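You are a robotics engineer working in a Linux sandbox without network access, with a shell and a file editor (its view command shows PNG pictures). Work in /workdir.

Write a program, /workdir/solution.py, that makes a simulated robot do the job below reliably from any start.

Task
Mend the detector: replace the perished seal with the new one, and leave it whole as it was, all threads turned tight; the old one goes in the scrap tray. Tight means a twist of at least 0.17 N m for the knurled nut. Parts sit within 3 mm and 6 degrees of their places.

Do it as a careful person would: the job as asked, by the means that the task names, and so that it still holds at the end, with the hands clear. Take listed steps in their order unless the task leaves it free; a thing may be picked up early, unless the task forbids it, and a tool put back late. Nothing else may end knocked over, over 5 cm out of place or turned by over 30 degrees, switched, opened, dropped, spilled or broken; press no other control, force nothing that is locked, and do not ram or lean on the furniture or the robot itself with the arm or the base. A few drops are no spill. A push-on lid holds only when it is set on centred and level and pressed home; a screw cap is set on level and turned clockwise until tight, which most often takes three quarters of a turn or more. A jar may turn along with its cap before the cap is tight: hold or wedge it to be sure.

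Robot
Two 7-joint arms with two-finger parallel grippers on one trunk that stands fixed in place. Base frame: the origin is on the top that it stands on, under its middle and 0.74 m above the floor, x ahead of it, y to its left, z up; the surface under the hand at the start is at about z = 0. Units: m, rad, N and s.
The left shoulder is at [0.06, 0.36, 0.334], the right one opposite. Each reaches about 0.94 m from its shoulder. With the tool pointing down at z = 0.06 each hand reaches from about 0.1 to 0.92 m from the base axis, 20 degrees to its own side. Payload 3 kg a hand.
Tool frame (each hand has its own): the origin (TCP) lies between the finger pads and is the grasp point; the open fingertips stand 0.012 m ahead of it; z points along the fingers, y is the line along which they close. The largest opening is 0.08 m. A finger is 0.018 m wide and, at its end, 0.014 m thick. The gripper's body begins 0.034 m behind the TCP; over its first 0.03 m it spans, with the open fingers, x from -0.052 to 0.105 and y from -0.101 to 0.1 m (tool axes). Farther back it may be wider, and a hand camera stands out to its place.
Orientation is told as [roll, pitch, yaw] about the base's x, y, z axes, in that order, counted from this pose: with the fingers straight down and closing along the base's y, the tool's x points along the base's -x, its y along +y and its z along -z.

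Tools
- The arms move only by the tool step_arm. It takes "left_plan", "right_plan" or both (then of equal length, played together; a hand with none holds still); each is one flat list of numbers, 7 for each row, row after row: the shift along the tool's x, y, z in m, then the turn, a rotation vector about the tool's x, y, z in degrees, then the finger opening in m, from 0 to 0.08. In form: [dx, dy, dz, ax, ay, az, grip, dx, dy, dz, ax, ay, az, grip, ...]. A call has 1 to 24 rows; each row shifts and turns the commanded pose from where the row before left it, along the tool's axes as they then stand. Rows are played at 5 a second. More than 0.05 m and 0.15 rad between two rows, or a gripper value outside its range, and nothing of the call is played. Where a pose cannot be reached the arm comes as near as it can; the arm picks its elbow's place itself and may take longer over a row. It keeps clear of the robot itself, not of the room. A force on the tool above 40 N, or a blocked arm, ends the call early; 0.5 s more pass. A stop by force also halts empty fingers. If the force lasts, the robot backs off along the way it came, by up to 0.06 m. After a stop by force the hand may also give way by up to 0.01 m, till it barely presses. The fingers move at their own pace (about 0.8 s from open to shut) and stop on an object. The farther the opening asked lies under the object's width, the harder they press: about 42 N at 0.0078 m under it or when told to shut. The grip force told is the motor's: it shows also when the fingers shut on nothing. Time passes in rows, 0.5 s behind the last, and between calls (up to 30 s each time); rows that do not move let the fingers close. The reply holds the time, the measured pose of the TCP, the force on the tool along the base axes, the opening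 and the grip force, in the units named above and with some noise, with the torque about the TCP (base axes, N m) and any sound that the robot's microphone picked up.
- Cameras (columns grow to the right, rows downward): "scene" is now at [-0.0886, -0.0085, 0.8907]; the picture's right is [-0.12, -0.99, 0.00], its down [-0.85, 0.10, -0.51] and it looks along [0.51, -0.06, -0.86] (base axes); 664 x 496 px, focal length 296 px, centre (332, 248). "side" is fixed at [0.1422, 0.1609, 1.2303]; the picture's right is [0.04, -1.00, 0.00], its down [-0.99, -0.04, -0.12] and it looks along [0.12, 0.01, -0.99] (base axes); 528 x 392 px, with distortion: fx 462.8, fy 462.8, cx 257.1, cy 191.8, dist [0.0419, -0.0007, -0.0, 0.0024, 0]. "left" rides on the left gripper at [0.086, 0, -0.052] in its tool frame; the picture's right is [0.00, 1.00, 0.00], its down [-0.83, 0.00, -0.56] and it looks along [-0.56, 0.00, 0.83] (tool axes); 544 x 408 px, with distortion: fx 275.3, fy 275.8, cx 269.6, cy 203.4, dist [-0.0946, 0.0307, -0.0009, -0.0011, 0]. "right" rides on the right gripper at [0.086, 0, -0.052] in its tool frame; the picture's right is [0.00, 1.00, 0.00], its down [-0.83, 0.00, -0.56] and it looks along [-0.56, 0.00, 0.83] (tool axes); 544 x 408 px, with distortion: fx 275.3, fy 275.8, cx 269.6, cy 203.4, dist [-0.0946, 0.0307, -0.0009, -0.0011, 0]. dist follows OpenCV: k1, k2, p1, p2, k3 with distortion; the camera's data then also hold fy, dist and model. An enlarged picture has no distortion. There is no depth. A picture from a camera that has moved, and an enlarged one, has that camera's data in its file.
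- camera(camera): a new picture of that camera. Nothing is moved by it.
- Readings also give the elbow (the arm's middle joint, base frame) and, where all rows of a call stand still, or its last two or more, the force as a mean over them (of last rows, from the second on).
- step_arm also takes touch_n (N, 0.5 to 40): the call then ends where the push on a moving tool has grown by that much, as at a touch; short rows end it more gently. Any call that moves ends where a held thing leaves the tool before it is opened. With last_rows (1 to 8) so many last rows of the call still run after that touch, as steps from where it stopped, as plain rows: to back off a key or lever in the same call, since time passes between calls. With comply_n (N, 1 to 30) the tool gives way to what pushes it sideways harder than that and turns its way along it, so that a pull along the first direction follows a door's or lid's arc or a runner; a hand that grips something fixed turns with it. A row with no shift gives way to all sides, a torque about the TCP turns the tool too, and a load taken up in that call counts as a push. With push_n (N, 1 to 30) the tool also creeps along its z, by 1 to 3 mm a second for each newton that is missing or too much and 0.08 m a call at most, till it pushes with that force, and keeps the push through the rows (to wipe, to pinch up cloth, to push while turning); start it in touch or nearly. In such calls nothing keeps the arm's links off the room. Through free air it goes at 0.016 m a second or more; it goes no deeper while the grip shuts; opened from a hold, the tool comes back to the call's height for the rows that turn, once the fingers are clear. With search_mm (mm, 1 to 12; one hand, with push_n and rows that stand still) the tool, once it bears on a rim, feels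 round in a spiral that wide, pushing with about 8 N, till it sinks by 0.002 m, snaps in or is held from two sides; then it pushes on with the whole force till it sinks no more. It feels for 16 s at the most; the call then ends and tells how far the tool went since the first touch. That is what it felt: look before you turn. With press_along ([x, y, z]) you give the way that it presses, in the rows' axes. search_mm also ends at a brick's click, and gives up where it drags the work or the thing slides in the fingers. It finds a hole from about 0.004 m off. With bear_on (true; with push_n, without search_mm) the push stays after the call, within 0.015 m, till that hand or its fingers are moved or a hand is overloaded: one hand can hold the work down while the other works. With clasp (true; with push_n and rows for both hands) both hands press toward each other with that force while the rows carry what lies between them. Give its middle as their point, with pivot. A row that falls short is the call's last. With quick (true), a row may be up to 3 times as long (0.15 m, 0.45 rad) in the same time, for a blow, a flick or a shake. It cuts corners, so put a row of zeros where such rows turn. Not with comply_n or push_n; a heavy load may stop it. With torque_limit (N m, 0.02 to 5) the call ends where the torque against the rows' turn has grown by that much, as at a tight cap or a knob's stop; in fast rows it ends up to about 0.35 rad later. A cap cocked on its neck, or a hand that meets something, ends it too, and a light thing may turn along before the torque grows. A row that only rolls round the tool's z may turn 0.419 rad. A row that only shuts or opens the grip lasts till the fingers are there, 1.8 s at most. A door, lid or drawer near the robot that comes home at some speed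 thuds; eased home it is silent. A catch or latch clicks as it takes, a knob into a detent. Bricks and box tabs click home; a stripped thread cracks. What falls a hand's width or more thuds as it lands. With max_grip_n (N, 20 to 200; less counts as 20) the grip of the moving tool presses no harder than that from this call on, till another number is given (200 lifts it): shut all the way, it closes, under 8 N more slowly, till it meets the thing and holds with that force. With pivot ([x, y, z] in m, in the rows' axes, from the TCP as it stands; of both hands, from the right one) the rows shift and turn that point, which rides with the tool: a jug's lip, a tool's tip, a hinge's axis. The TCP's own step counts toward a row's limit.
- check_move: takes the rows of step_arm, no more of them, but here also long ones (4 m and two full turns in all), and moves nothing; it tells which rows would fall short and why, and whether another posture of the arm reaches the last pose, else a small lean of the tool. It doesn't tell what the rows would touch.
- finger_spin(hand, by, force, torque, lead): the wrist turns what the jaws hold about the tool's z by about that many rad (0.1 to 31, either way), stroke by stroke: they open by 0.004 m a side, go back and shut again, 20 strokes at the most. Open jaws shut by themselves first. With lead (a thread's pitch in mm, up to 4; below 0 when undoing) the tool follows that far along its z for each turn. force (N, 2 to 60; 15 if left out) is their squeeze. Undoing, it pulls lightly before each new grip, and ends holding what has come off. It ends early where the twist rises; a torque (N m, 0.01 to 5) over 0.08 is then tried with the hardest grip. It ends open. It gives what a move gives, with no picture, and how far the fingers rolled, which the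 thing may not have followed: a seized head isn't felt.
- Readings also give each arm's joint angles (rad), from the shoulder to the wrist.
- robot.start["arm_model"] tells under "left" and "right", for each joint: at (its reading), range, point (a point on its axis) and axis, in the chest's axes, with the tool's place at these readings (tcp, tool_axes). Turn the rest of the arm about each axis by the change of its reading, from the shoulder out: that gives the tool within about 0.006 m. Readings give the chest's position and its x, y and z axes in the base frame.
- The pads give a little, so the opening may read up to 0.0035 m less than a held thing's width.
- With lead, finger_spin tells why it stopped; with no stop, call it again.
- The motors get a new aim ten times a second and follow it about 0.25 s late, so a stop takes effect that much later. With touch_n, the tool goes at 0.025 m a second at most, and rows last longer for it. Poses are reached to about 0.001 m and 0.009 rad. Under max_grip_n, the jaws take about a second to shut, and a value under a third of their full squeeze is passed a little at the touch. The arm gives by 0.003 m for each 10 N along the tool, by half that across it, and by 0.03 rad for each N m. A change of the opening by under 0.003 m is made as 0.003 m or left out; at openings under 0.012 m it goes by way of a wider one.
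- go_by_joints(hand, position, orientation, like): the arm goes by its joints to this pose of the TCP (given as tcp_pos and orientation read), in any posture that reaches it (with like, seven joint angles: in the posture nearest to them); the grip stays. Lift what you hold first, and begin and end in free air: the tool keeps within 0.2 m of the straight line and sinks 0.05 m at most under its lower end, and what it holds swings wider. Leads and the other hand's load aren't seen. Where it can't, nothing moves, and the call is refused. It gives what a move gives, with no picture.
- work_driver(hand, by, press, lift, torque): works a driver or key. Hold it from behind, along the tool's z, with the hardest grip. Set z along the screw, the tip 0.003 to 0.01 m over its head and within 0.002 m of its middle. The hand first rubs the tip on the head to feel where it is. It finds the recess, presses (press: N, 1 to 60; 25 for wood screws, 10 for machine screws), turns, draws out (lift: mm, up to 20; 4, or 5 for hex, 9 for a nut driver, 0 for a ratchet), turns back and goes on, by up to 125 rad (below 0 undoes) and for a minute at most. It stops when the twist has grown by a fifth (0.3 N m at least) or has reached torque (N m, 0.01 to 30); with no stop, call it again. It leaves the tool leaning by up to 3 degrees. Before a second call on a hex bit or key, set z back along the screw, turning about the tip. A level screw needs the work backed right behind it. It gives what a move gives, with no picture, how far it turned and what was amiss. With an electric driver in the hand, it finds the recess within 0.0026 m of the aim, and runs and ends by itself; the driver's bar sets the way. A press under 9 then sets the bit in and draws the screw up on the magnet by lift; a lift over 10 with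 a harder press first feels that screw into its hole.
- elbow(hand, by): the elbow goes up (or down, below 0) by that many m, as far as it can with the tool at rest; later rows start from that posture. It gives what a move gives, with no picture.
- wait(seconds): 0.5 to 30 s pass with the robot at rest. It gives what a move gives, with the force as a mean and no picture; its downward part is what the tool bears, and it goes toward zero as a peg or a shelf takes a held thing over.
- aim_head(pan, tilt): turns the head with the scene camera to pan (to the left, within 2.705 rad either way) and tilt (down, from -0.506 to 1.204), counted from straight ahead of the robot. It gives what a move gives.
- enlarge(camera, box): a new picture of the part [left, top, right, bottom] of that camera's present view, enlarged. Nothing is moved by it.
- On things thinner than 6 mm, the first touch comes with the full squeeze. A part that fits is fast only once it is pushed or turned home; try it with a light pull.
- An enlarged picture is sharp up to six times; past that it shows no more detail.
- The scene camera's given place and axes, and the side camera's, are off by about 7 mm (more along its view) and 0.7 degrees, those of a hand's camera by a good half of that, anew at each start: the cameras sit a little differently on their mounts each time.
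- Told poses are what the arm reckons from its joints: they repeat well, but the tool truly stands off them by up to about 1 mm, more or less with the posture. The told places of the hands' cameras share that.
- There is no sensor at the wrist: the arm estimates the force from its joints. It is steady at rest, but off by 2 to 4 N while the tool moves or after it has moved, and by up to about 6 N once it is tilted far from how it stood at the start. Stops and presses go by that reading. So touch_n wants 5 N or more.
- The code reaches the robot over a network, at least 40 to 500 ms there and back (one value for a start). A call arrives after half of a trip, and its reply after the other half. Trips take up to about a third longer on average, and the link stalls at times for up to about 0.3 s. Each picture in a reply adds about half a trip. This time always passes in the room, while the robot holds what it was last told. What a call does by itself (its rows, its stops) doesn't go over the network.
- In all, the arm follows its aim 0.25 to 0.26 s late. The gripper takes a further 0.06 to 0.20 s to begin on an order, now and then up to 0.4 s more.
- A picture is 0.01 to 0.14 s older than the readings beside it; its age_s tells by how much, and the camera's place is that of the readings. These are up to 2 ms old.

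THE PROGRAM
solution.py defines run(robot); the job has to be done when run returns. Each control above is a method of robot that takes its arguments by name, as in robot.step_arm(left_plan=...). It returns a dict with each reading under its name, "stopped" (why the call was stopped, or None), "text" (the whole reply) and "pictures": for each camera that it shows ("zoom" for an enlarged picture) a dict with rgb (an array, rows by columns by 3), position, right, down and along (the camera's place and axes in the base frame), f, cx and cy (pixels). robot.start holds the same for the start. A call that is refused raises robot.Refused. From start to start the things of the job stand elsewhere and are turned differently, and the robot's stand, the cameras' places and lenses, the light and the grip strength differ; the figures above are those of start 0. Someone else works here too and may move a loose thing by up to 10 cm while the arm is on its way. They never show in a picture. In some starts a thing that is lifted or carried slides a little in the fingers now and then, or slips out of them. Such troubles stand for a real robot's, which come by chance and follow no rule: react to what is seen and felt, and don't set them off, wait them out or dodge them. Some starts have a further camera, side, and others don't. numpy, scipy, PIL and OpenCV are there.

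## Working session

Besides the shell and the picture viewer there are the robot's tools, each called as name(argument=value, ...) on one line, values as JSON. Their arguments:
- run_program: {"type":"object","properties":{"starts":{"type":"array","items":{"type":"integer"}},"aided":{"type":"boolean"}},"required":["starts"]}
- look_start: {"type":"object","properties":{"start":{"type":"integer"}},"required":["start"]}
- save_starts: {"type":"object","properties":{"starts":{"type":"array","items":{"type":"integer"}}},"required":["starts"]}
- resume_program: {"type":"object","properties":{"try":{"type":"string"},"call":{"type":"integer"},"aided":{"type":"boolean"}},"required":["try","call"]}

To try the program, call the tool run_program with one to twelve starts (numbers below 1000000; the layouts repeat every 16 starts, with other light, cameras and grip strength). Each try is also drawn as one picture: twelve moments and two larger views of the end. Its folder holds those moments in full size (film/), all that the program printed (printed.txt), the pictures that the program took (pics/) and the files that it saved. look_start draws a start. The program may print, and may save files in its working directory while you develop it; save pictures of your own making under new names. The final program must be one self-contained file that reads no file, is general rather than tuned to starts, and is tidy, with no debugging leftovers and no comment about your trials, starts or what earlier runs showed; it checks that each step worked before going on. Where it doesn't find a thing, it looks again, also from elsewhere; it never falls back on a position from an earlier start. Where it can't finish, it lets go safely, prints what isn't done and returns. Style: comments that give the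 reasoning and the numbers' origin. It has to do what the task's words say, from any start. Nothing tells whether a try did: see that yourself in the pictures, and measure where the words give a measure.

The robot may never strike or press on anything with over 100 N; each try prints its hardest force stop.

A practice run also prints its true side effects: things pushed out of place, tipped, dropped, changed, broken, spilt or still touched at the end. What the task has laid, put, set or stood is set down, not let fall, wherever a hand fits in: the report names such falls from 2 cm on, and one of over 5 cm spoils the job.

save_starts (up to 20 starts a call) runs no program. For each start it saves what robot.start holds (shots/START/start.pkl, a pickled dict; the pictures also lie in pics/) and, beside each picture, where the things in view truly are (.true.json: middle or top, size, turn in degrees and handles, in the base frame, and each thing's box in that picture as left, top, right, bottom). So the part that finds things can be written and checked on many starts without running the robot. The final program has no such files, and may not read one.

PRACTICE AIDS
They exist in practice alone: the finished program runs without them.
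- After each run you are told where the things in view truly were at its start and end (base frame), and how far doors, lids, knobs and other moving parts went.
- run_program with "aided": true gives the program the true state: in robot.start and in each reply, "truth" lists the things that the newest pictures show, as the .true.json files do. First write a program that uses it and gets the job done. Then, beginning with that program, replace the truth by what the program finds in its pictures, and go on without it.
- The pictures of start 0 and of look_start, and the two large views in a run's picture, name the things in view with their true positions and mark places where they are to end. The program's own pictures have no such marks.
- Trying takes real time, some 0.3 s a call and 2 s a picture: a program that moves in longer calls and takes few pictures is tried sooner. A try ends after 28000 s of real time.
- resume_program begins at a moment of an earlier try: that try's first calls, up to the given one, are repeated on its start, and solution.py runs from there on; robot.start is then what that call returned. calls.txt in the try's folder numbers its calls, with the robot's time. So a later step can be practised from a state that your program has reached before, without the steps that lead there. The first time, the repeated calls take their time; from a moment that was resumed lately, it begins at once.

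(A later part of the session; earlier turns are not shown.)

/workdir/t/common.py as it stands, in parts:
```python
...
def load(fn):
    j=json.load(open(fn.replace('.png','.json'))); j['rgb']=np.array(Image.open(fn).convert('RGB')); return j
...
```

View /tmp/m.png

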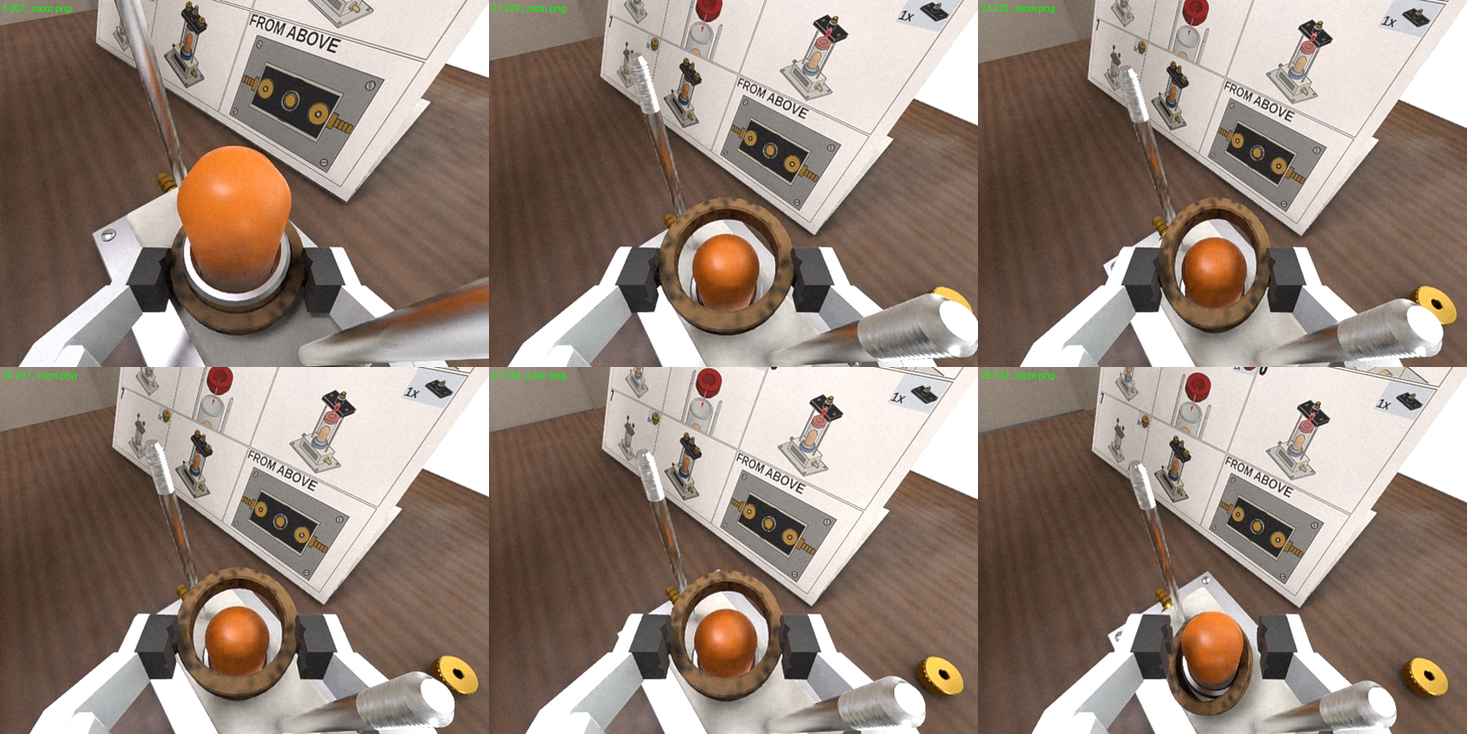

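```bash
cd /workdir && for r in 053_start38 049_start{38,22,10,11,13,18,25,36,37,39,40,46}; do n=$(grep -m1 -E '^N [0-9]+ \S+ sideways' runs/$r/log.txt | awk '{print $2}'); echo "== $r $(grep -m1 -E '^N [0-9]+ \S+ sideways' runs/$r/log.txt | awk '{print $NF}')"; awk -v a=$n -v b=$((n+11)) '$1=="m" && $2>=a && $2<=b' runs/$r/log.txt | sed -E 's/^m [0-9]+ \S+ \S+ \[\S+ \S+ (\S+)\].* q=(.*)/\1 \2/' | awk 'NR==1||NR==2||NR==5||NR>=8' | tr '\n' '|' | cut -c1-330; echo; done; python3 -c "
import pickle;s=pickle.load(open('/workdir/shots/0/start.pkl','rb'));print(s['arm_model']['right']['range'])"
```

```text
== 053_start38 232.1
224.5 [0.27 0.24 0.82 2.15 -0.24 0.84 -1.59]|224.7 [0.41 0.10 0.69 2.49 -2.84 0.74 -0.23]|79.5 [2.00 0.70 -0.76 2.40 -2.79 0.93 0.38]|55.3 [1.97 0.76 -0.71 2.37 -2.78 0.97 0.41]|89.7 [2.01 0.66 -0.78 2.41 -2.81 0.92 0.36]|129.0 [2.06 0.54 -0.86 2.45 -2.87 0.86 0.31]|135.6 [2.09 0.53 -0.89 2.46 -2.87 0.85 0.32]|

== 049_start38 232.1
224.8 [0.27 0.24 0.82 2.15 -0.24 0.84 -1.59]|224.4 [0.41 0.10 0.69 2.49 -2.85 0.75 -0.23]|74.6 [2.00 0.71 -0.75 2.39 -2.80 0.94 0.38]|90.2 [2.02 0.66 -0.78 2.41 -2.81 0.92 0.36]|119.7 [2.06 0.57 -0.84 2.44 -2.84 0.87 0.32]|119.7 [2.06 0.57 -0.84 2.44 -2.84 0.87 0.32]|214.6 [0.96 0.10 0.14 2.49 -2.85 0.76 -0.17]|

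== 049_start22 -51.83
224.3 [0.52 0.21 0.55 2.13 -0.15 0.83 0.83]|224.7 [0.07 0.41 0.70 2.19 1.29 1.10 0.70]|74.8 [0.18 0.79 0.59 2.07 1.23 0.96 0.49]|90.5 [0.17 0.75 0.61 2.09 1.24 0.97 0.50]|130.3 [0.14 0.65 0.64 2.13 1.25 1.00 0.55]|224.7 [0.07 0.41 0.71 2.20 1.29 1.10 0.69]|225.4 [-0.19 0.04 0.41 2.34 0.41 1.46 0.43]|

== 049_start10 -52.18
224.8 [0.24 0.27 0.83 2.12 -0.27 0.86 0.92]|225.0 [-0.30 0.64 1.13 2.22 1.06 0.85 0.79]|75.4 [-0.09 0.97 0.88 2.10 0.98 0.73 0.59]|89.4 [-0.11 0.94 0.90 2.12 0.99 0.74 0.60]|129.6 [-0.16 0.85 0.96 2.16 1.00 0.76 0.66]|224.4 [-0.29 0.63 1.12 2.22 1.07 0.86 0.78]|225.6 [-1.01 -0.21 1.00 2.52 0.74 1.42 0.47]|

== 049_start11 -52.1
225.3 [0.61 0.29 0.58 2.03 -0.21 0.88 0.99]|225.5 [0.11 0.45 0.84 2.19 1.38 0.94 0.69]|75.4 [0.24 0.84 0.69 2.06 1.32 0.83 0.46]|90.3 [0.23 0.80 0.70 2.08 1.33 0.83 0.48]|130.1 [0.19 0.70 0.74 2.12 1.34 0.85 0.53]|225.1 [0.11 0.45 0.83 2.19 1.37 0.95 0.69]|223.8 [-0.33 -0.51 0.49 2.87 0.95 1.36 0.59]|

== 049_start13 82.7
224.8 [0.02 -0.03 1.11 2.39 0.05 0.76 -0.82]|225.0 [0.82 0.93 0.63 1.27 -0.48 2.41 0.07]|55.0 [0.88 1.23 0.56 1.16 -0.56 2.22 0.09]|116.8 [0.84 1.11 0.61 1.24 -0.54 2.28 0.10]|130.2 [0.83 1.08 0.61 1.25 -0.53 2.29 0.10]|129.9 [0.83 1.08 0.61 1.25 -0.53 2.29 0.10]|214.7 [0.81 0.94 0.64 1.27 -0.48 2.40 0.08]|

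== 049_start18 -51.9
224.4 [0.87 0.18 0.48 2.16 -0.12 0.83 1.09]|225.0 [0.48 0.24 0.61 2.36 1.69 1.01 0.58]|75.1 [0.54 0.68 0.52 2.22 1.69 0.92 0.27]|89.7 [0.53 0.63 0.53 2.24 1.69 0.92 0.30]|130.1 [0.51 0.51 0.57 2.29 1.70 0.93 0.37]|225.4 [0.46 0.24 0.63 2.36 1.69 1.00 0.58]|224.8 [0.09 -0.41 0.26 2.80 0.49 1.48 0.32]|

== 049_start25 -52.21
225.2 [0.55 -0.00 0.86 2.37 0.01 0.77 1.08]|225.3 [0.34 0.06 0.79 2.58 1.82 1.07 0.52]|55.1 [0.43 0.70 0.63 2.38 1.78 0.88 0.08]|117.5 [0.37 0.48 0.72 2.47 1.80 0.91 0.21]|129.8 [0.36 0.44 0.74 2.49 1.80 0.92 0.24]|225.4 [0.29 0.06 0.83 2.58 1.82 1.06 0.52]|224.3 [0.16 -0.45 0.62 2.76 0.43 1.58 0.05]|

== 049_start36 -52.11
225.0 [0.55 0.21 0.52 2.13 -0.14 0.83 0.84]|225.7 [0.10 0.39 0.68 2.20 1.31 1.10 0.70]|55.7 [0.21 0.83 0.56 2.05 1.24 0.96 0.46]|130.4 [0.16 0.64 0.62 2.14 1.27 1.01 0.55]|224.8 [0.10 0.40 0.68 2.20 1.31 1.11 0.69]|224.9 [-0.12 0.02 0.43 2.41 0.94 1.04 0.85]|

== 049_start37 -51.93
224.6 [0.64 0.20 0.41 2.13 -0.10 0.83 0.81]|224.9 [0.25 0.36 0.51 2.19 1.35 1.17 0.68]|55.3 [0.32 0.79 0.44 2.04 1.32 1.03 0.43]|119.7 [0.29 0.62 0.48 2.12 1.33 1.07 0.52]|130.3 [0.29 0.59 0.48 2.13 1.33 1.08 0.53]|225.3 [0.24 0.36 0.53 2.19 1.34 1.16 0.68]|224.9 [0.18 -0.37 0.45 2.77 0.96 1.25 0.66]|

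== 049_start39 -52.11
225.0 [-0.35 -0.71 1.48 2.38 0.85 1.04 0.26]|225.0 [-1.02 -0.29 1.82 2.53 1.68 1.49 0.57]|55.3 [-1.45 -0.85 2.30 2.39 1.99 1.80 0.33]|118.6 [-1.33 -0.67 2.16 2.47 1.90 1.74 0.40]|129.7 [-1.31 -0.64 2.13 2.48 1.88 1.72 0.42]|224.8 [-1.02 -0.31 1.80 2.53 1.70 1.52 0.57]|225.6 [-0.63 -0.68 1.01 2.81 1.49 1.34 0.83]|

== 049_start40 -51.96
224.8 [0.59 0.30 0.61 2.03 -0.22 0.88 1.01]|224.9 [0.03 0.50 0.93 2.19 1.34 0.90 0.70]|75.4 [0.18 0.88 0.75 2.07 1.28 0.78 0.47]|90.2 [0.17 0.84 0.77 2.09 1.28 0.78 0.49]|129.8 [0.13 0.74 0.81 2.13 1.30 0.81 0.55]|224.9 [0.04 0.50 0.92 2.19 1.33 0.91 0.70]|224.9 [-0.18 -0.45 0.75 2.72 0.58 1.58 0.15]|

== 049_start46 -52.07
225.6 [0.36 0.28 1.00 2.15 -0.32 0.86 1.24]|224.9 [-0.28 1.09 1.48 2.42 0.97 0.21 0.82]|79.5 [-0.14 1.36 1.20 2.29 0.89 0.17 0.56]|55.5 [-0.12 1.40 1.16 2.26 0.87 0.17 0.53]|89.5 [-0.14 1.34 1.22 2.31 0.90 0.17 0.57]|119.6 [-0.17 1.28 1.27 2.34 0.92 0.17 0.62]|129.9 [-0.18 1.26 1.29 2.35 0.93 0.17 0.63]|225.0 [-0.27 1.07 1.48 2.

[[-2.86234, 2.86234], [-1.72788, 1.72788], [-2.86234, 2.86234], [0.10472, 3.03687], [-2.86234, 2.86234], [-0.57596, 3.12414], [-3.64774, 2.07694]]
```

```bash
cd /workdir; wc -l src/*.py; cat src/a_parts.py
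```

```text
  185 src/a_parts.py
  213 src/b_seeing.py
  325 src/c_moving.py
  890 src/d_job.py
 1613 total
"""Change the foam detector's seal with the right arm.

Order of work: nuts off, vent head off, sight tube (with its gasket) off, perished seal
into the scrap tray, new seal on, tube on, head on, nuts on and tight.

Lengths are in m and angles in degrees. The parts' sizes were measured on the parts, the
hand's are from the robot's description. Where things are comes from the pictures alone.
"""
import contextlib
from dataclasses import dataclass, field, replace

import cv2
import numpy as np
from scipy.optimize import least_squares
from scipy.spatial.transform import Rotation

UP = np.array([0.0, 0.0, 1.0])
DOWNWARD = np.diag([-1.0, 1.0, -1.0])       # the tool's axes at roll = pitch = yaw = 0


def heading(yaw):
    """The level unit vector at this angle from the base's x."""
    return np.array([np.cos(np.radians(yaw)), np.sin(np.radians(yaw)), 0.0])


def turned(roll=0.0, pitch=0.0, yaw=0.0):
    return Rotation.from_euler("xyz", [roll, pitch, yaw], degrees=True).as_matrix()


def at_height(place, z):
    return np.array([place[0], place[1], z])


def apart(a, b):
    """The level distance between two places."""
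    return float(np.hypot(a[0] - b[0], a[1] - b[1]))


def nearest_angle(angle, to, period=360):
    return angle + period * np.round((to - angle) / period)


def grid(centre, half, cell, z):
    """A level square of points, rows along y and columns along x."""
    steps = np.arange(-round(half / cell), round(half / cell) + 1) * cell
    x, y = np.meshgrid(centre[0] + steps, centre[1] + steps)
    return np.stack([x, y, np.full_like(x, z)], axis=-1)


def ramp(value, low, high):
    return np.clip((value - low) / (high - low), 0, 1)


# ------------------------------------------------------------------------- the parts

STUD = 0.041                                # each stud's distance from the detector's axis
STUD_TOP = 0.170
FLOAT_TOP = 0.104
TRAY_FLOOR = 0.004


def circle(radius, z, x=0.0, side=False, count=48):
    """Edge points as rows of (place, tangent, normal of the face that shows the edge)."""
    out = np.array([heading(a) for a in np.arange(count) * 360 / count])
    return np.stack([radius * out + [x, 0, z], np.cross(UP, out),
                     out if side else 0 * out + UP], axis=1)


def rectangle(length, width, z, side=False, corner=0.002):
    rows = []
    for yaw in (0, 90, 180, 270):
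        reach, half = (length / 2, width / 2) if yaw % 180 == 0 else (width / 2, length / 2)
        out, along = heading(yaw), heading(yaw + 90)
        rows += [[reach * out + s * along + z * UP, along, out if side else UP]
                 for s in np.linspace(corner - half, half - corner, 24)]
    return np.array(rows)


def ring(inner, outer):
    return lambda x, y: (np.hypot(x, y) >= inner) & (np.hypot(x, y) <= outer)


def border(length, width, inner, outer):
    """The strip that lies between two distances outside a rectangle (inside it below 0)."""
    def test(x, y):
        beyond = np.maximum(abs(x) - length / 2, abs(y) - width / 2)
        return (beyond >= inner) & (beyond <= outer)
    return test


@dataclass(frozen=True, eq=False)
class Kind:
    """What a thing looks like and how it is held; its origin is the middle of its foot."""
    radius: float               # of a circle round it
    height: float
    colour: str                 # of its top face
    face_z: float               # that face's height
    face: object                # (x, y) -> where the colour is
    around: object              # (x, y) -> where it is not
    edges: np.ndarray
    round: bool = True
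    soft: bool = False
    seat: float = 0.0           # the height of its foot in the whole detector
    hold_z: float = 0.0         # the TCP's height over its foot
    width: float = 0.0          # what the opening reads when it is held
    shut: float = 0.0           # the opening asked to hold it
    opening: float = 0.0        # the opening that passes it


def _brass_tops(x, y, grow=0.0):
    return (np.hypot(abs(x) - STUD, y) < 0.011 + grow) | (np.hypot(x, y) < 0.007 + grow)


def _tipped(edges, pitch, shift):
    rows = edges @ turned(pitch=pitch).T
    rows[:, 0] += shift
    return rows


# The fingertips stand 0.012 ahead of the TCP, so hold_z of 0.013 and more keeps them off
# the face that the part stands on. Rigid parts are asked 5 to 8 mm under their width.
NUT = Kind(0.0125, 0.016, "brass", 0.016, ring(0.005, 0.011), ring(0.021, 0.027),
           np.concatenate([circle(0.0122, 0.016), circle(0.0037, 0.016, count=32)]),
           seat=0.155, hold_z=0.0165, width=0.024, shut=0.019, opening=0.042)
# A nut that has fallen may lie with its hub up, or on its side with the hub along its yaw.
NUT_OVER = replace(NUT, edges=np.concatenate([circle(0.0122, 0.011), circle(0.0075, 0.016, count=32),
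                                              circle(0.0037, 0.016, count=32)]))
_KNURL = np.concatenate([circle(0.0122, 0.005, side=True), circle(0.0122, 0.016, side=True)])
NUT_ON_SIDE = replace(NUT, round=False, height=0.024, edges=np.concatenate(
    [_tipped(np.concatenate([NUT.edges, _KNURL]), -90, [0.0105, 0, 0.012]),
     _tipped(NUT_OVER.edges, 90, [-0.0055, 0, 0.012])]))
FALLEN = (NUT_OVER, NUT_ON_SIDE)
HEAD = Kind(0.060, 0.042, "grey", 0.012,
            lambda x, y: border(0.108, 0.052, -1, -0.003)(x, y) & (np.hypot(x, y) > 0.02),
            border(0.108, 0.052, 0.008, 0.018),
            np.concatenate([rectangle(0.108, 0.052, 0.012), rectangle(0.108, 0.052, 0, True),
                            circle(0.0038, 0.012, STUD, count=16),
                            circle(0.0038, 0.012, -STUD, count=16),
                            circle(0.0078, 0.0415, count=32)]),
            round=False, seat=0.143, hold_z=0.013, width=0.0515, shut=0.044, opening=0.072)
# The tube is held well under its loose gasket, with the palm 0.006 over that.
TUBE = Kind(0.025, 0.089, "red", 0.089, ring(0.014, 0.024), ring(0.036, 0.044),
            np.concatenate([circle(0.025, 0.089), circle(0.013, 0.089),
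                            circle(0.025, 0.080, side=True), circle(0.025, 0, side=True)]),
            seat=0.054, hold_z=0.061, width=0.0496, shut=0.044, opening=0.072)
_RING_EDGES = np.concatenate([circle(0.027, 0.012), circle(0.021, 0.012),
                              circle(0.027, 0, side=True)])
# A seal squashes to an oval. At 0.037 the new one pushes back with 3 N, enough to carry it,
# and its hole stays wide enough to find the float's domed top. The perished one is held by
# the very tips of the fingers and gets 12 N.
NEW_SEAL = Kind(0.027, 0.012, "blue", 0.012, ring(0.021, 0.027),
                lambda x, y: ring(0, 0.009)(x, y) | ring(0.038, 0.044)(x, y), _RING_EDGES,
                soft=True, seat=0.042, hold_z=0.0145, width=0.0365, shut=0.037, opening=0.072)
OLD_SEAL = Kind(0.027, 0.012, "tan", 0.012, NEW_SEAL.face, NEW_SEAL.around, _RING_EDGES,
                soft=True, seat=0.042, hold_z=0.0145, width=0.029, shut=0.027, opening=0.068)
TRAY = Kind(0.089, 0.022, "grey", 0.018, border(0.140, 0.110, -1, -0.006),
            border(0.140, 0.110, 0.008, 0.022), rectangle(0.140, 0.110, 0.022, corner=0.012),
            round=False)
# The whole detector shows as three brass discs in a row on the black head.
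DETECTOR = Kind(0.060, 0.185, "brass", 0.174, _brass_tops,
                lambda x, y: border(0.108, 0.052, -1, 0.004)(x, y) & ~_brass_tops(x, y, 0.007),
                np.concatenate([circle(r, 0.171, x, count=32) for r in (0.0122, 0.0037)
                                for x in (STUD, -STUD)] + [circle(0.0078, 0.1845, count=32)]),
                round=False)


@dataclass(eq=False)
class Thing:
    name: str
    kind: Kind
    place: np.ndarray = field(default_factory=lambda: np.zeros(3))
    yaw: float = 0.0
    score: float = 0.0          # how well it matched in the picture, 0 to 1
    home: np.ndarray = None     # a part's place in the whole detector

    @property
    def on_detector(self):
        return self.place[2] > 0.03

    def face_points(self):
        """Points all over its top face."""
        x, y, _ = grid((0, 0), self.kind.radius, self.kind.radius / 12, 0).reshape(-1, 3).T
        face = np.outer(x, heading(self.yaw)) + np.outer(y, heading(self.yaw + 90))
        return face[self.kind.face(x, y)] + self.place + self.kind.face_z * UP
```

```bash
cd /workdir; cat src/d_job.py | sed -n 1,420p
```

```text
# --------------------------------------------------------------------------- the job

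HIGH = 0.31             # from here the hand's camera sees the work and all round it
ABOVE = 0.215           # the TCP where the fingertips clear the whole detector by 0.018
HOVER = 0.045           # the TCP over a thing's top for a close look, as in the calibration
STROKE = 110.0          # the most a finger can sweep round a nut without meeting the boss
PITCH = 0.001           # of the thread
THREAD = 0.006          # how far a nut runs; above that it rests loose on the stud's plain tip
NUT_FREE = 0.033        # jaws 4 mm off the nut a side, so that they never drag it back
TIGHT = 0.19            # N m: the 0.17 that is asked, and the spread of the robot's estimate
ON_FLOAT = 0.046        # the jaws read 0.040 on the bare float or spigot, 0.051 with a seal round it
SIDEWAYS = 74.0         # the hand's pitch at the perished seal: any steeper, the palm meets the float
ASLANT = (-15.0, 25.0, 42.0)    # pitches at a thing that is too near another for the upright hand
LEANING = 45.0          # its pitch when it lays that seal down: any flatter, the palm meets the tray
TIPPING = (-22.0, 48.0)  # the pitches at which the camera's bar and the palm just clear the table


def grasp_pose(kind, place, yaw, pitch=0.0):
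    """The hand round a thing at this place. A leaning finger's corner is 0.015 under the TCP."""
    return Pose(place + max(kind.hold_z, 0.0165 if abs(pitch) > 5 else 0) * UP, yaw, pitch)


def scrap_pose(place, yaw):
    """The leaning hand as it lays the perished seal here. That hangs aslant, ahead of the
    TCP and down to 0.028 under it."""
    return Pose(place + 0.008 * heading(yaw) + 0.028 * UP, yaw, LEANING)


@dataclass
class Hold:
    """A part in the fingers, and how it was when they shut on it."""
    thing: Thing
    pose: Pose
    width: float


class Job:
    def __init__(self, robot):
        self.robot, self.hand, self.top = robot, Hand(robot), Top()
        self.mounts = {"right": np.zeros(6), "scene": np.zeros(6)}
        self.shifts = {"right": np.zeros(3), "scene": np.zeros(3)}
        self.tables = {}
        self.scene = None
        self.hold = None
        self.retries = 0        # of the present step
        self.kept_free = np.zeros((0, 3))
        self.detector = Thing("detector", DETECTOR)
        self.nuts = [Thing("knurled nut", NUT), Thing("knurled nut", NUT)]
        self.head, self.tube = Thing("vent head", HEAD), Thing("sight tube", TUBE)
        self.old_seal, self.new_seal = Thing("perished seal", OLD_SEAL), Thing("new seal", NEW_SEAL)
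        self.tray = Thing("scrap tray", TRAY)
        self.things = []        # those whose places are known

    def others(self, *left_out):
        return [t for t in self.things if t not in left_out and not (self.hold and t is self.hold.thing)]

    # ------------------------------------------------------------------ looking

    def look(self, camera="right", at=None, half=0.0):
        """A picture: the whole view, or enlarged on a ball of this radius round a place."""
        lens = self.robot.start["pictures"][camera]
        rows, columns = lens["rgb"].shape[:2]
        box, pose = [0, 0, columns, rows], self.hand.pose
        if at is not None:
            if camera == "right":       # the camera's place on the hand, from the description
                offset = (at - pose.place) @ pose.axes - [0.086, 0, -0.052]
                local = np.array([[0, 1, 0], [-0.83, 0, -0.56], [-0.56, 0, 0.83]]) @ offset
            else:
                local = self.scene.axes @ (at - self.scene.place)
            middle = np.array([lens["cx"], lens["cy"]]) + lens["f"] * local[:2] / local[2]
            size = np.array([columns, rows]) * np.clip(2 * half * lens["f"] / local[2] / rows, 0.2, 1)
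            corner = np.clip(middle - size / 2, 0, [columns, rows] - size)
            box = [int(v) for v in (*corner, *(corner + size))]
        view = View(self.robot.enlarge(camera=camera, box=box)["pictures"]["zoom"], self.tables.get(camera))
        view.set_mount(self.mounts[camera], self.shifts[camera])
        if camera == "right":
            for piece in finger_points(self.hand.width, 1) + finger_points(self.hand.width, -1):
                view.hide(piece @ pose.axes.T + pose.place)
        if view.table is None:
            view.learn_table()
            self.tables[camera] = view.table
        return view

    def look_over_table(self, pan=0.0, tilt=1.1):
        self.robot.aim_head(pan=pan, tilt=tilt)
        self.scene = self.look("scene")
        return self.look("scene", Top.CENTRE, 0.42)

    def candidates(self, view, thing, near, reach):
        """Where this picture may show the thing, leaving out the lines of sight that meet another."""
        # The base plate makes half a tray, but so does a tray that a held seal hides.
        least = 0.8 if thing.kind is TRAY and self.hold is None else 0.4
        others = self.others(thing, self.old_seal if thing is self.tray else self.tray)

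        def in_the_clear(seen):
            top = seen.place + seen.kind.face_z * UP
            sight = np.linspace(top, view.place, 200)
            return all(thing_gap(sight, other).min() > 0 for other in others)

        found = [c for c in view.spot(thing.kind, near, reach) if c.score > least and in_the_clear(c)]
        # The perished seal has almost the table's colour, so its edges must show as well.
        return [c for c in found if thing.kind is not OLD_SEAL or view.refine(c).score > 0.5]

    def notice_moves(self):
        """Follow the loose things that someone has moved; True if there were any. A thing
        counts as moved if its place shows bare table and its like stands near by."""
        view, moved = self.look(), False
        for thing in self.others(self.detector):
            if thing.place[2] > 0:
                continue
            found = self.candidates(view, thing, thing.place, 0.13)
            nearest = min(found, key=lambda c: apart(c.place, thing.place), default=None)
            if nearest is None or apart(nearest.place, thing.place) < 0.015:
                continue
            face = thing.face_points()
            face = face[thing_gap(face, nearest) > 0.004]
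            note("moved?", thing.name, thing.place, nearest.place, nearest.score, len(face) and view.share("table", face))
            if len(face) and view.share("table", face) > 0.7:
                self.put_at(thing, nearest)
                moved = True
        return moved

    def put_at(self, thing, seen):
        if thing is self.tray and self.old_seal.place[2] == TRAY_FLOOR:
            self.old_seal.place = self.old_seal.place + seen.place - thing.place
        # The head looks the same both ways round: take it to have turned the least.
        thing.yaw = nearest_angle(seen.yaw, thing.yaw, 180) if thing is self.head else seen.yaw
        thing.place, thing.kind = seen.place, seen.kind

    def close_look(self, thing):
        """From over where the thing should be, measure where it is; False if not there."""
        for _ in range(3):
            top, pose = thing.place + thing.kind.height * UP, self.hand.pose
            if self.room(top[None], thing, self.tray) <= 0.005:
                return False            # something else stands there
            if apart(pose.place, top) > 0.004 or abs(pose.pitch) > 5:
                pose = self.come_over(lambda: self.best_grasp(thing))
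                top = thing.place + thing.kind.height * UP
            # Leaning back, the camera hangs lower and would see the top too flat.
            self.hand.go(pose.at(top[2] + HOVER * (2 if pose.pitch < -5 else 1)), step=0.03)
            view = self.look(at=top, half=thing.kind.radius + 0.035)
            refine = view.refine_nut if thing in self.nuts else view.refine
            found = [refine(seen) for seen in self.candidates(view, thing, thing.place, 0.05)]
            note("close", thing.name, thing.place, [(f.place, f.yaw, f.score, "OVER" if f.kind is NUT_OVER else "SIDE" if f.kind is NUT_ON_SIDE else "") for f in sorted(found, key=lambda f: -f.score)[:3]])
            best = max(found, key=lambda f: f.score, default=None)
            if best is None or best.score < 0.35:
                return False
            off = apart(best.place, thing.place)
            self.put_at(thing, best)
            if off < 0.008:
                return True
        return False

    def search(self, thing, check):
        """Look for a thing from above its last place, then from all over the table, and
        run the check on each likely place until one holds."""
        last = thing.place.copy()
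        stations = [last] + [np.array([x, y, 0]) for x, y in
                             ((0.3, 0.1), (0.3, -0.15), (0.45, -0.1), (0.45, 0.1), (0.25, 0.3))]
        tried = []
        for station in filter(self.top.inland, stations):
            for side in (-90, 90):
                pose = Pose(at_height(station, HIGH), easy_yaw(station) + side)
                if not self.hand.can_reach([self.hand.pose.at(HIGH), pose]):
                    continue
                self.travel(pose)
                found = self.candidates(self.look(), thing, station, 0.4)
                found += self.candidates(self.look_over_table(), thing, Top.CENTRE, 0.5)
                note("search", thing.name, [(f.place, f.score) for f in found])
                for guess in sorted(found, key=lambda c: apart(c.place, last) - c.score)[:3]:
                    if any(apart(guess.place, place) < 0.015 for place in tried):
                        continue
                    tried.append(guess.place)
                    self.put_at(thing, guess)
                    confirmed = False
                    try:
                        with contextlib.suppress(OutOfReach):
                            confirmed = check(thing)
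                    finally:
                        if not confirmed:
                            thing.place = last
                    if confirmed:
                        return
        raise Trouble(f"the {thing.name} is not to be found")

    def find(self, thing):
        if not self.close_look(thing):
            self.search(thing, self.close_look)

    def sits(self, thing, least=0.3):
        """Whether a look from above shows the part at its place in the detector. The view is
        slanted, so a part that stands too high seems to stand aside."""
        pose = self.hand.pose
        self.travel(pose.at(ABOVE) if apart(pose.place, thing.home) < 0.004
                    else Pose(at_height(thing.home, ABOVE), self.detector.yaw))
        view = self.look(at=thing.home + thing.kind.face_z * UP, half=thing.kind.radius + 0.02)
        seen = view.refine(Thing(thing.name, thing.kind, thing.home, self.detector.yaw))
        share = view.share(thing.kind.colour, seen.face_points())
        note("sits", thing.name, (seen.place - thing.home) * 1000, seen.yaw - self.detector.yaw, seen.score, share)
        return seen.score > least and share > 0.3 and apart(seen.place, thing.home) < 0.003

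    def survey(self):
        """Find the detector, calibrate the hand's camera on it and map the table."""
        self.things = []
        for pan, tilt in ((0.0, 1.1), (0.5, 1.0), (-0.5, 1.0), (0.0, 0.8)):
            found = [c for c in self.look_over_table(pan, tilt).spot(DETECTOR, Top.CENTRE, 0.5) if c.score > 0.5]
            if found:
                break
        else:
            raise Trouble("the detector is not to be found")
        rough = found[0]
        rough.yaw = nearest_angle(rough.yaw, easy_yaw(rough.place), 180)
        park_left_arm(self.robot, rough.place)
        scene = self.look_over_table(pan, tilt)
        seen_from_head = scene.refine(rough)

        over = Pose(at_height(rough.place, HIGH), rough.yaw - 90)
        self.hand.go(over.at(max(HIGH, self.hand.pose.place[2])))
        self.hand.go(over)
        wide = [self.look()]
        found = wide[0].spot(DETECTOR, rough.place, 0.05)
        if not found:
            raise Trouble("the hand's camera does not see the detector")
        rough.place = found[0].place
        nuts = rough.place + (NUT.seat + NUT.height) * UP
        close = [self.look(at=nuts, half=0.05)]
        for z, side in ((0.218, -90), (0.218, -35), (0.218, 35), (0.218, 90), (HIGH, 90)):
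            self.hand.go(Pose(at_height(rough.place, z), rough.yaw + side))
            close.append(self.look(at=nuts, half=0.055))
        wide.append(self.look())
        self.mounts["right"], centre, yaw, misfit = calibrate(close, rough)
        note("calib", self.mounts["right"] * 1000, centre, yaw, misfit)
        if misfit > 2:
            raise Trouble("the pictures of the detector do not agree")
        self.set_detector(centre, yaw)
        # The head camera is off by much the same shift all over the table.
        self.shifts["scene"] += centre - seen_from_head.place
        for view, camera in ((scene, "scene"), (wide[0], "right"), (wide[1], "right")):
            view.set_mount(self.mounts[camera], self.shifts[camera])
            self.top.add(view)

        self.things = [self.detector, self.head, self.tube, self.old_seal, *self.nuts]
        self.top.measure(self.things)
        for thing in (self.new_seal, self.tray):
            found = [c for view in (scene, *wide) for c in self.candidates(view, thing, Top.CENTRE, 0.5)]
            if found:
                self.put_at(thing, max(found, key=lambda c: c.score))
            else:
                thing.place = centre.copy()
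                self.search(thing, lambda _: True)
            self.things.append(thing)
            note("found", thing.name, thing.place, thing.yaw)
        self.top.measure(self.things)

    def set_detector(self, centre, yaw):
        self.detector.place, self.detector.yaw, self.head.yaw = centre, yaw, yaw
        for part, along in ((self.nuts[0], -STUD), (self.nuts[1], STUD), (self.head, 0),
                            (self.tube, 0), (self.old_seal, 0)):
            part.place = part.home = centre + along * heading(yaw) + part.kind.seat * UP
        self.new_seal.home = self.old_seal.home

    # ----------------------------------------------------------------- planning

    def room(self, points, *left_out):
        """The least distance from these points (last two axes) to anything on the table."""
        gaps = [thing_gap(points, t) for t in self.others(*left_out)] + [self.top.gap(points) + 0.005]
        return np.min(gaps, axis=0).min(axis=-1)

    def first_in_reach(self, poses, what, way=lambda pose: [pose.at(ABOVE)]):
        start = self.hand.pose
        for pose in poses[:40]:
            if self.hand.can_reach([start.at(max(ABOVE, start.place[2])), *way(pose), pose]):
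                return pose
        raise OutOfReach(f"{what} is out of reach")

    def best_grasp(self, thing, tip=False):
        """The grasp with room enough round the hand and the least turning. The hand leans
        only to get at a thing in a tight place, or to tip a fallen nut towards its hub."""
        kind, easy = thing.kind, easy_yaw(thing.place)
        yaws = (easy + np.arange(-135, 136, 15) if kind.round
                else nearest_angle(thing.yaw, easy) + np.array([0, -180, 180]))
        choices = []
        for yaw in yaws[abs(yaws - easy) < 140]:
            flipped = not kind.round and abs(nearest_angle(yaw, thing.yaw) - thing.yaw) > 90
            for pitch in ((0, *ASLANT) if not tip else TIPPING if kind.round else [TIPPING[int(flipped)]]):
                pose = grasp_pose(kind, thing.place, yaw, pitch)
                room = self.room(hand_points(pose, kind.opening), thing, self.tray if thing.kind.radius < 0.02 else None)
                if room > 0.001:
                    choices.append((min(room, 0.025) - 2e-5 * abs(yaw - self.hand.aim.yaw)
                                    - 0.017 * (pitch != 0) - 0.018 * (flipped and kind is HEAD), pose))
        return self.first_in_reach([pose for _, pose in sorted(choices, key=lambda c: -c[0])], f"the {thing.name}")

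    def between_studs(self, z):
        """The upright hand over the float. Its palm and camera bar pass the studs only at
        32 to 50 degrees off their line."""
        side = 39 if self.hand.aim.yaw > self.detector.yaw + 5 else -39
        return Pose(at_height(self.detector.place, z), self.detector.yaw + side)

    def laying_pose(self, place, yaw):
        """The pose in which the held thing just stands on this place."""
        kind, pitch = self.hold.thing.kind, self.hold.pose.pitch
        if kind is OLD_SEAL:
            return scrap_pose(place, yaw)
        pitch = min((0, *ASLANT, *TIPPING), key=lambda planned: abs(planned - pitch))
        if pitch in TIPPING:
            pitch = sum(TIPPING) - pitch    # tipped by 70 degrees, a nut falls the other 20
        return grasp_pose(kind, place, yaw, pitch)

    def parking_pose(self):
        """Where to stand the held thing: near the detector, out of the way of later steps."""
        kind = self.hold.thing.kind
        spots = grid(self.detector.place, 0.45, 0.025, 0).reshape(-1, 3)
        # A fallen nut needs room all round for the leaning hand that is to tip it.
        spots = spots[self.room(spots[:, None]) > (0.12 if kind in FALLEN else kind.radius + 0.025)]
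        free = np.array([block_gap(self.kept_free, s, 0, 0, 0, kind.radius, kind.height).min() for s in spots])
        # Close to its shoulder or the trunk the arm is cramped; past the detector it leans over it.
        from_shoulder = np.linalg.norm(spots - SHOULDER, axis=1)
        cost = (np.linalg.norm(spots - self.detector.place, axis=1) + 20 * np.maximum(0.03 - free, 0)
                + 0.3 * ~self.top.inland(spots)
                + 2 * np.maximum(0.33 - from_shoulder, 0) + 3 * np.maximum(0.15 - spots[:, 0], 0)
                + 2 * np.maximum(from_shoulder - apart(self.detector.place, SHOULDER), 0))
        choices = []
        for i in np.argsort(cost)[:80]:
            for side in (0, -30, 30, -60, 60, -90, 90):
                pose = self.laying_pose(spots[i], easy_yaw(spots[i]) + side)
                tight = max(0.03 - self.room(hand_points(pose, kind.opening)), 0)
                choices.append((cost[i] + 10 * tight + 3e-4 * abs(pose.yaw - self.hand.aim.yaw), pose))
        return self.first_in_reach([pose for _, pose in sorted(choices, key=lambda c: c[0])], "every free place")

    def sideways_grasp(self):
        """The nearly level grasp of the seal on its seat. The hand comes in 38 degrees off
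        the studs' line, where the fingers pass on both sides of one stud, and stays 0.012
        short of the axis, since its palm meets that stud at 0.010."""
        poses = []
        for way in self.detector.yaw + np.array([38, -38, 142, -142]):
            place = at_height(self.detector.place - 0.012 * heading(way), 0.0552)
            poses += [Pose(place, nearest_angle(way - 180, easy_yaw(place)), SIDEWAYS)]

        def worth(pose):
            room = self.room(hand_points(pose, OLD_SEAL.opening), *[t for t in self.things if t is not self.tray])
            note("worth", pose.yaw, room)
            # Pointing away from the shoulder, a little to the left, suits the wrist best.
            return min(room, 0.012) - 5e-5 * abs(nearest_angle(pose.yaw + 180 - easy_yaw(pose.place), 0))

        return self.first_in_reach(sorted(poses, key=worth, reverse=True), "the perished seal",
                                   lambda pose: [self.upright(pose), pose.at(0.225)])

    @staticmethod
    def upright(pose):
        """The pose over the studs from which the hand tilts to this one: tilting uses up
        some of the last joint's range."""
        yaw = pose.yaw + np.clip(easy_yaw(pose.place) - pose.yaw, -70, 70)
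        return Pose(at_height(pose.place, 0.225), yaw)

    def tray_pose(self):
        """Where the hand lays the seal in the tray, along one of the tray's sides."""
        yaws = nearest_angle(self.tray.yaw, self.hand.aim.yaw, 90) + np.arange(-180, 181, 90)
        poses = [scrap_pose(at_height(self.tray.place, TRAY_FLOOR), yaw) for yaw in yaws]

        def worth(pose):
            return (min(self.room(hand_points(pose, 0.058), self.tray), 0.02)
                    - 3e-5 * abs(pose.yaw - self.hand.aim.yaw))

        return self.first_in_reach(sorted(poses, key=worth, reverse=True), "the scrap tray")

    def keep_room(self):
        """Note where the hand will be for the seals, so that nothing is parked there."""
        tray = [scrap_pose(self.tray.place, self.tray.yaw + turn) for turn in (0, 90, 180, 270)]
        self.kept_free = np.concatenate(
            [hand_points(self.sideways_grasp(), 0.08), hand_points(self.best_grasp(self.new_seal), 0.08)]
            + [hand_points(pose, 0.06) for pose in tray])

    # ----------------------------------------------------------------- handling

    def travel(self, goal):
        """Go up, across and down to a pose, no higher than it takes to clear everything."""
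        start = self.hand.pose

        def gaps(pose):
            points = hand_points(pose, self.hand.opening)
            if self.hold:
                kind = self.hold.thing.kind
                foot = circle(kind.radius, -kind.hold_z - 0.005, count=12)[:, 0] + pose.place
                points = np.concatenate([points, foot])
            return np.array([min(thing_gap(points, t).min() for t in self.others()), self.top.gap(points).min()])

        if apart(start.place, goal.place) > 0.01 or abs(start.angles - goal.angles).max() > 5:
            lowest = max(start.place[2], goal.place[2])
            for z in np.arange(lowest, max(lowest, CEILING) + 0.001, 0.01):
                way = np.array([gaps(p) for p in [start.at(z)] + start.at(z).towards(goal.at(z), 0.015, 10)])
                # Things that are only guessed to be tall may stand as near as at the ends.
                if way[:, 0].min() > 0.014 and way[:, 1].min() >= min(0.015, way[0, 1], way[-1, 1]):
                    break
            if z > start.place[2] + 0.002:
                self.hand.go(start.at(z))
            if z > goal.place[2] + 0.002:
                self.hand.go(goal.at(z))
        self.hand.go(goal, step=0.03)

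    def come_over(self, plan):
        """Go high over a planned pose and look round; plan anew if things have been moved."""
        for _ in range(3):
            pose = plan()
            self.travel(pose.at(ABOVE + 0.01))
            if not self.notice_moves():
                break
        return pose

    def holds(self, kind):
        least = kind.width - (0.012 if kind.soft else 0.003)
        return self.hand.grips and least < self.hand.width < kind.width + 0.003

    def slide_in_hand(self):
        """How far the held part has slid down in the fingers, to about a millimetre."""
        kind, pose = self.hold.thing.kind, self.hand.pose
        view = self.look(at=pose.place, half=kind.radius + 0.015)
        view.open[:] = 1                # the fingers are beside the part, not in front of it
        offsets, score = view.fit(kind.edges, pose.place - (kind.hold_z + 0.003) * UP, pose.axes @ DOWNWARD,
                                  [0, 0, 0.008, 0, 0, 0])
```

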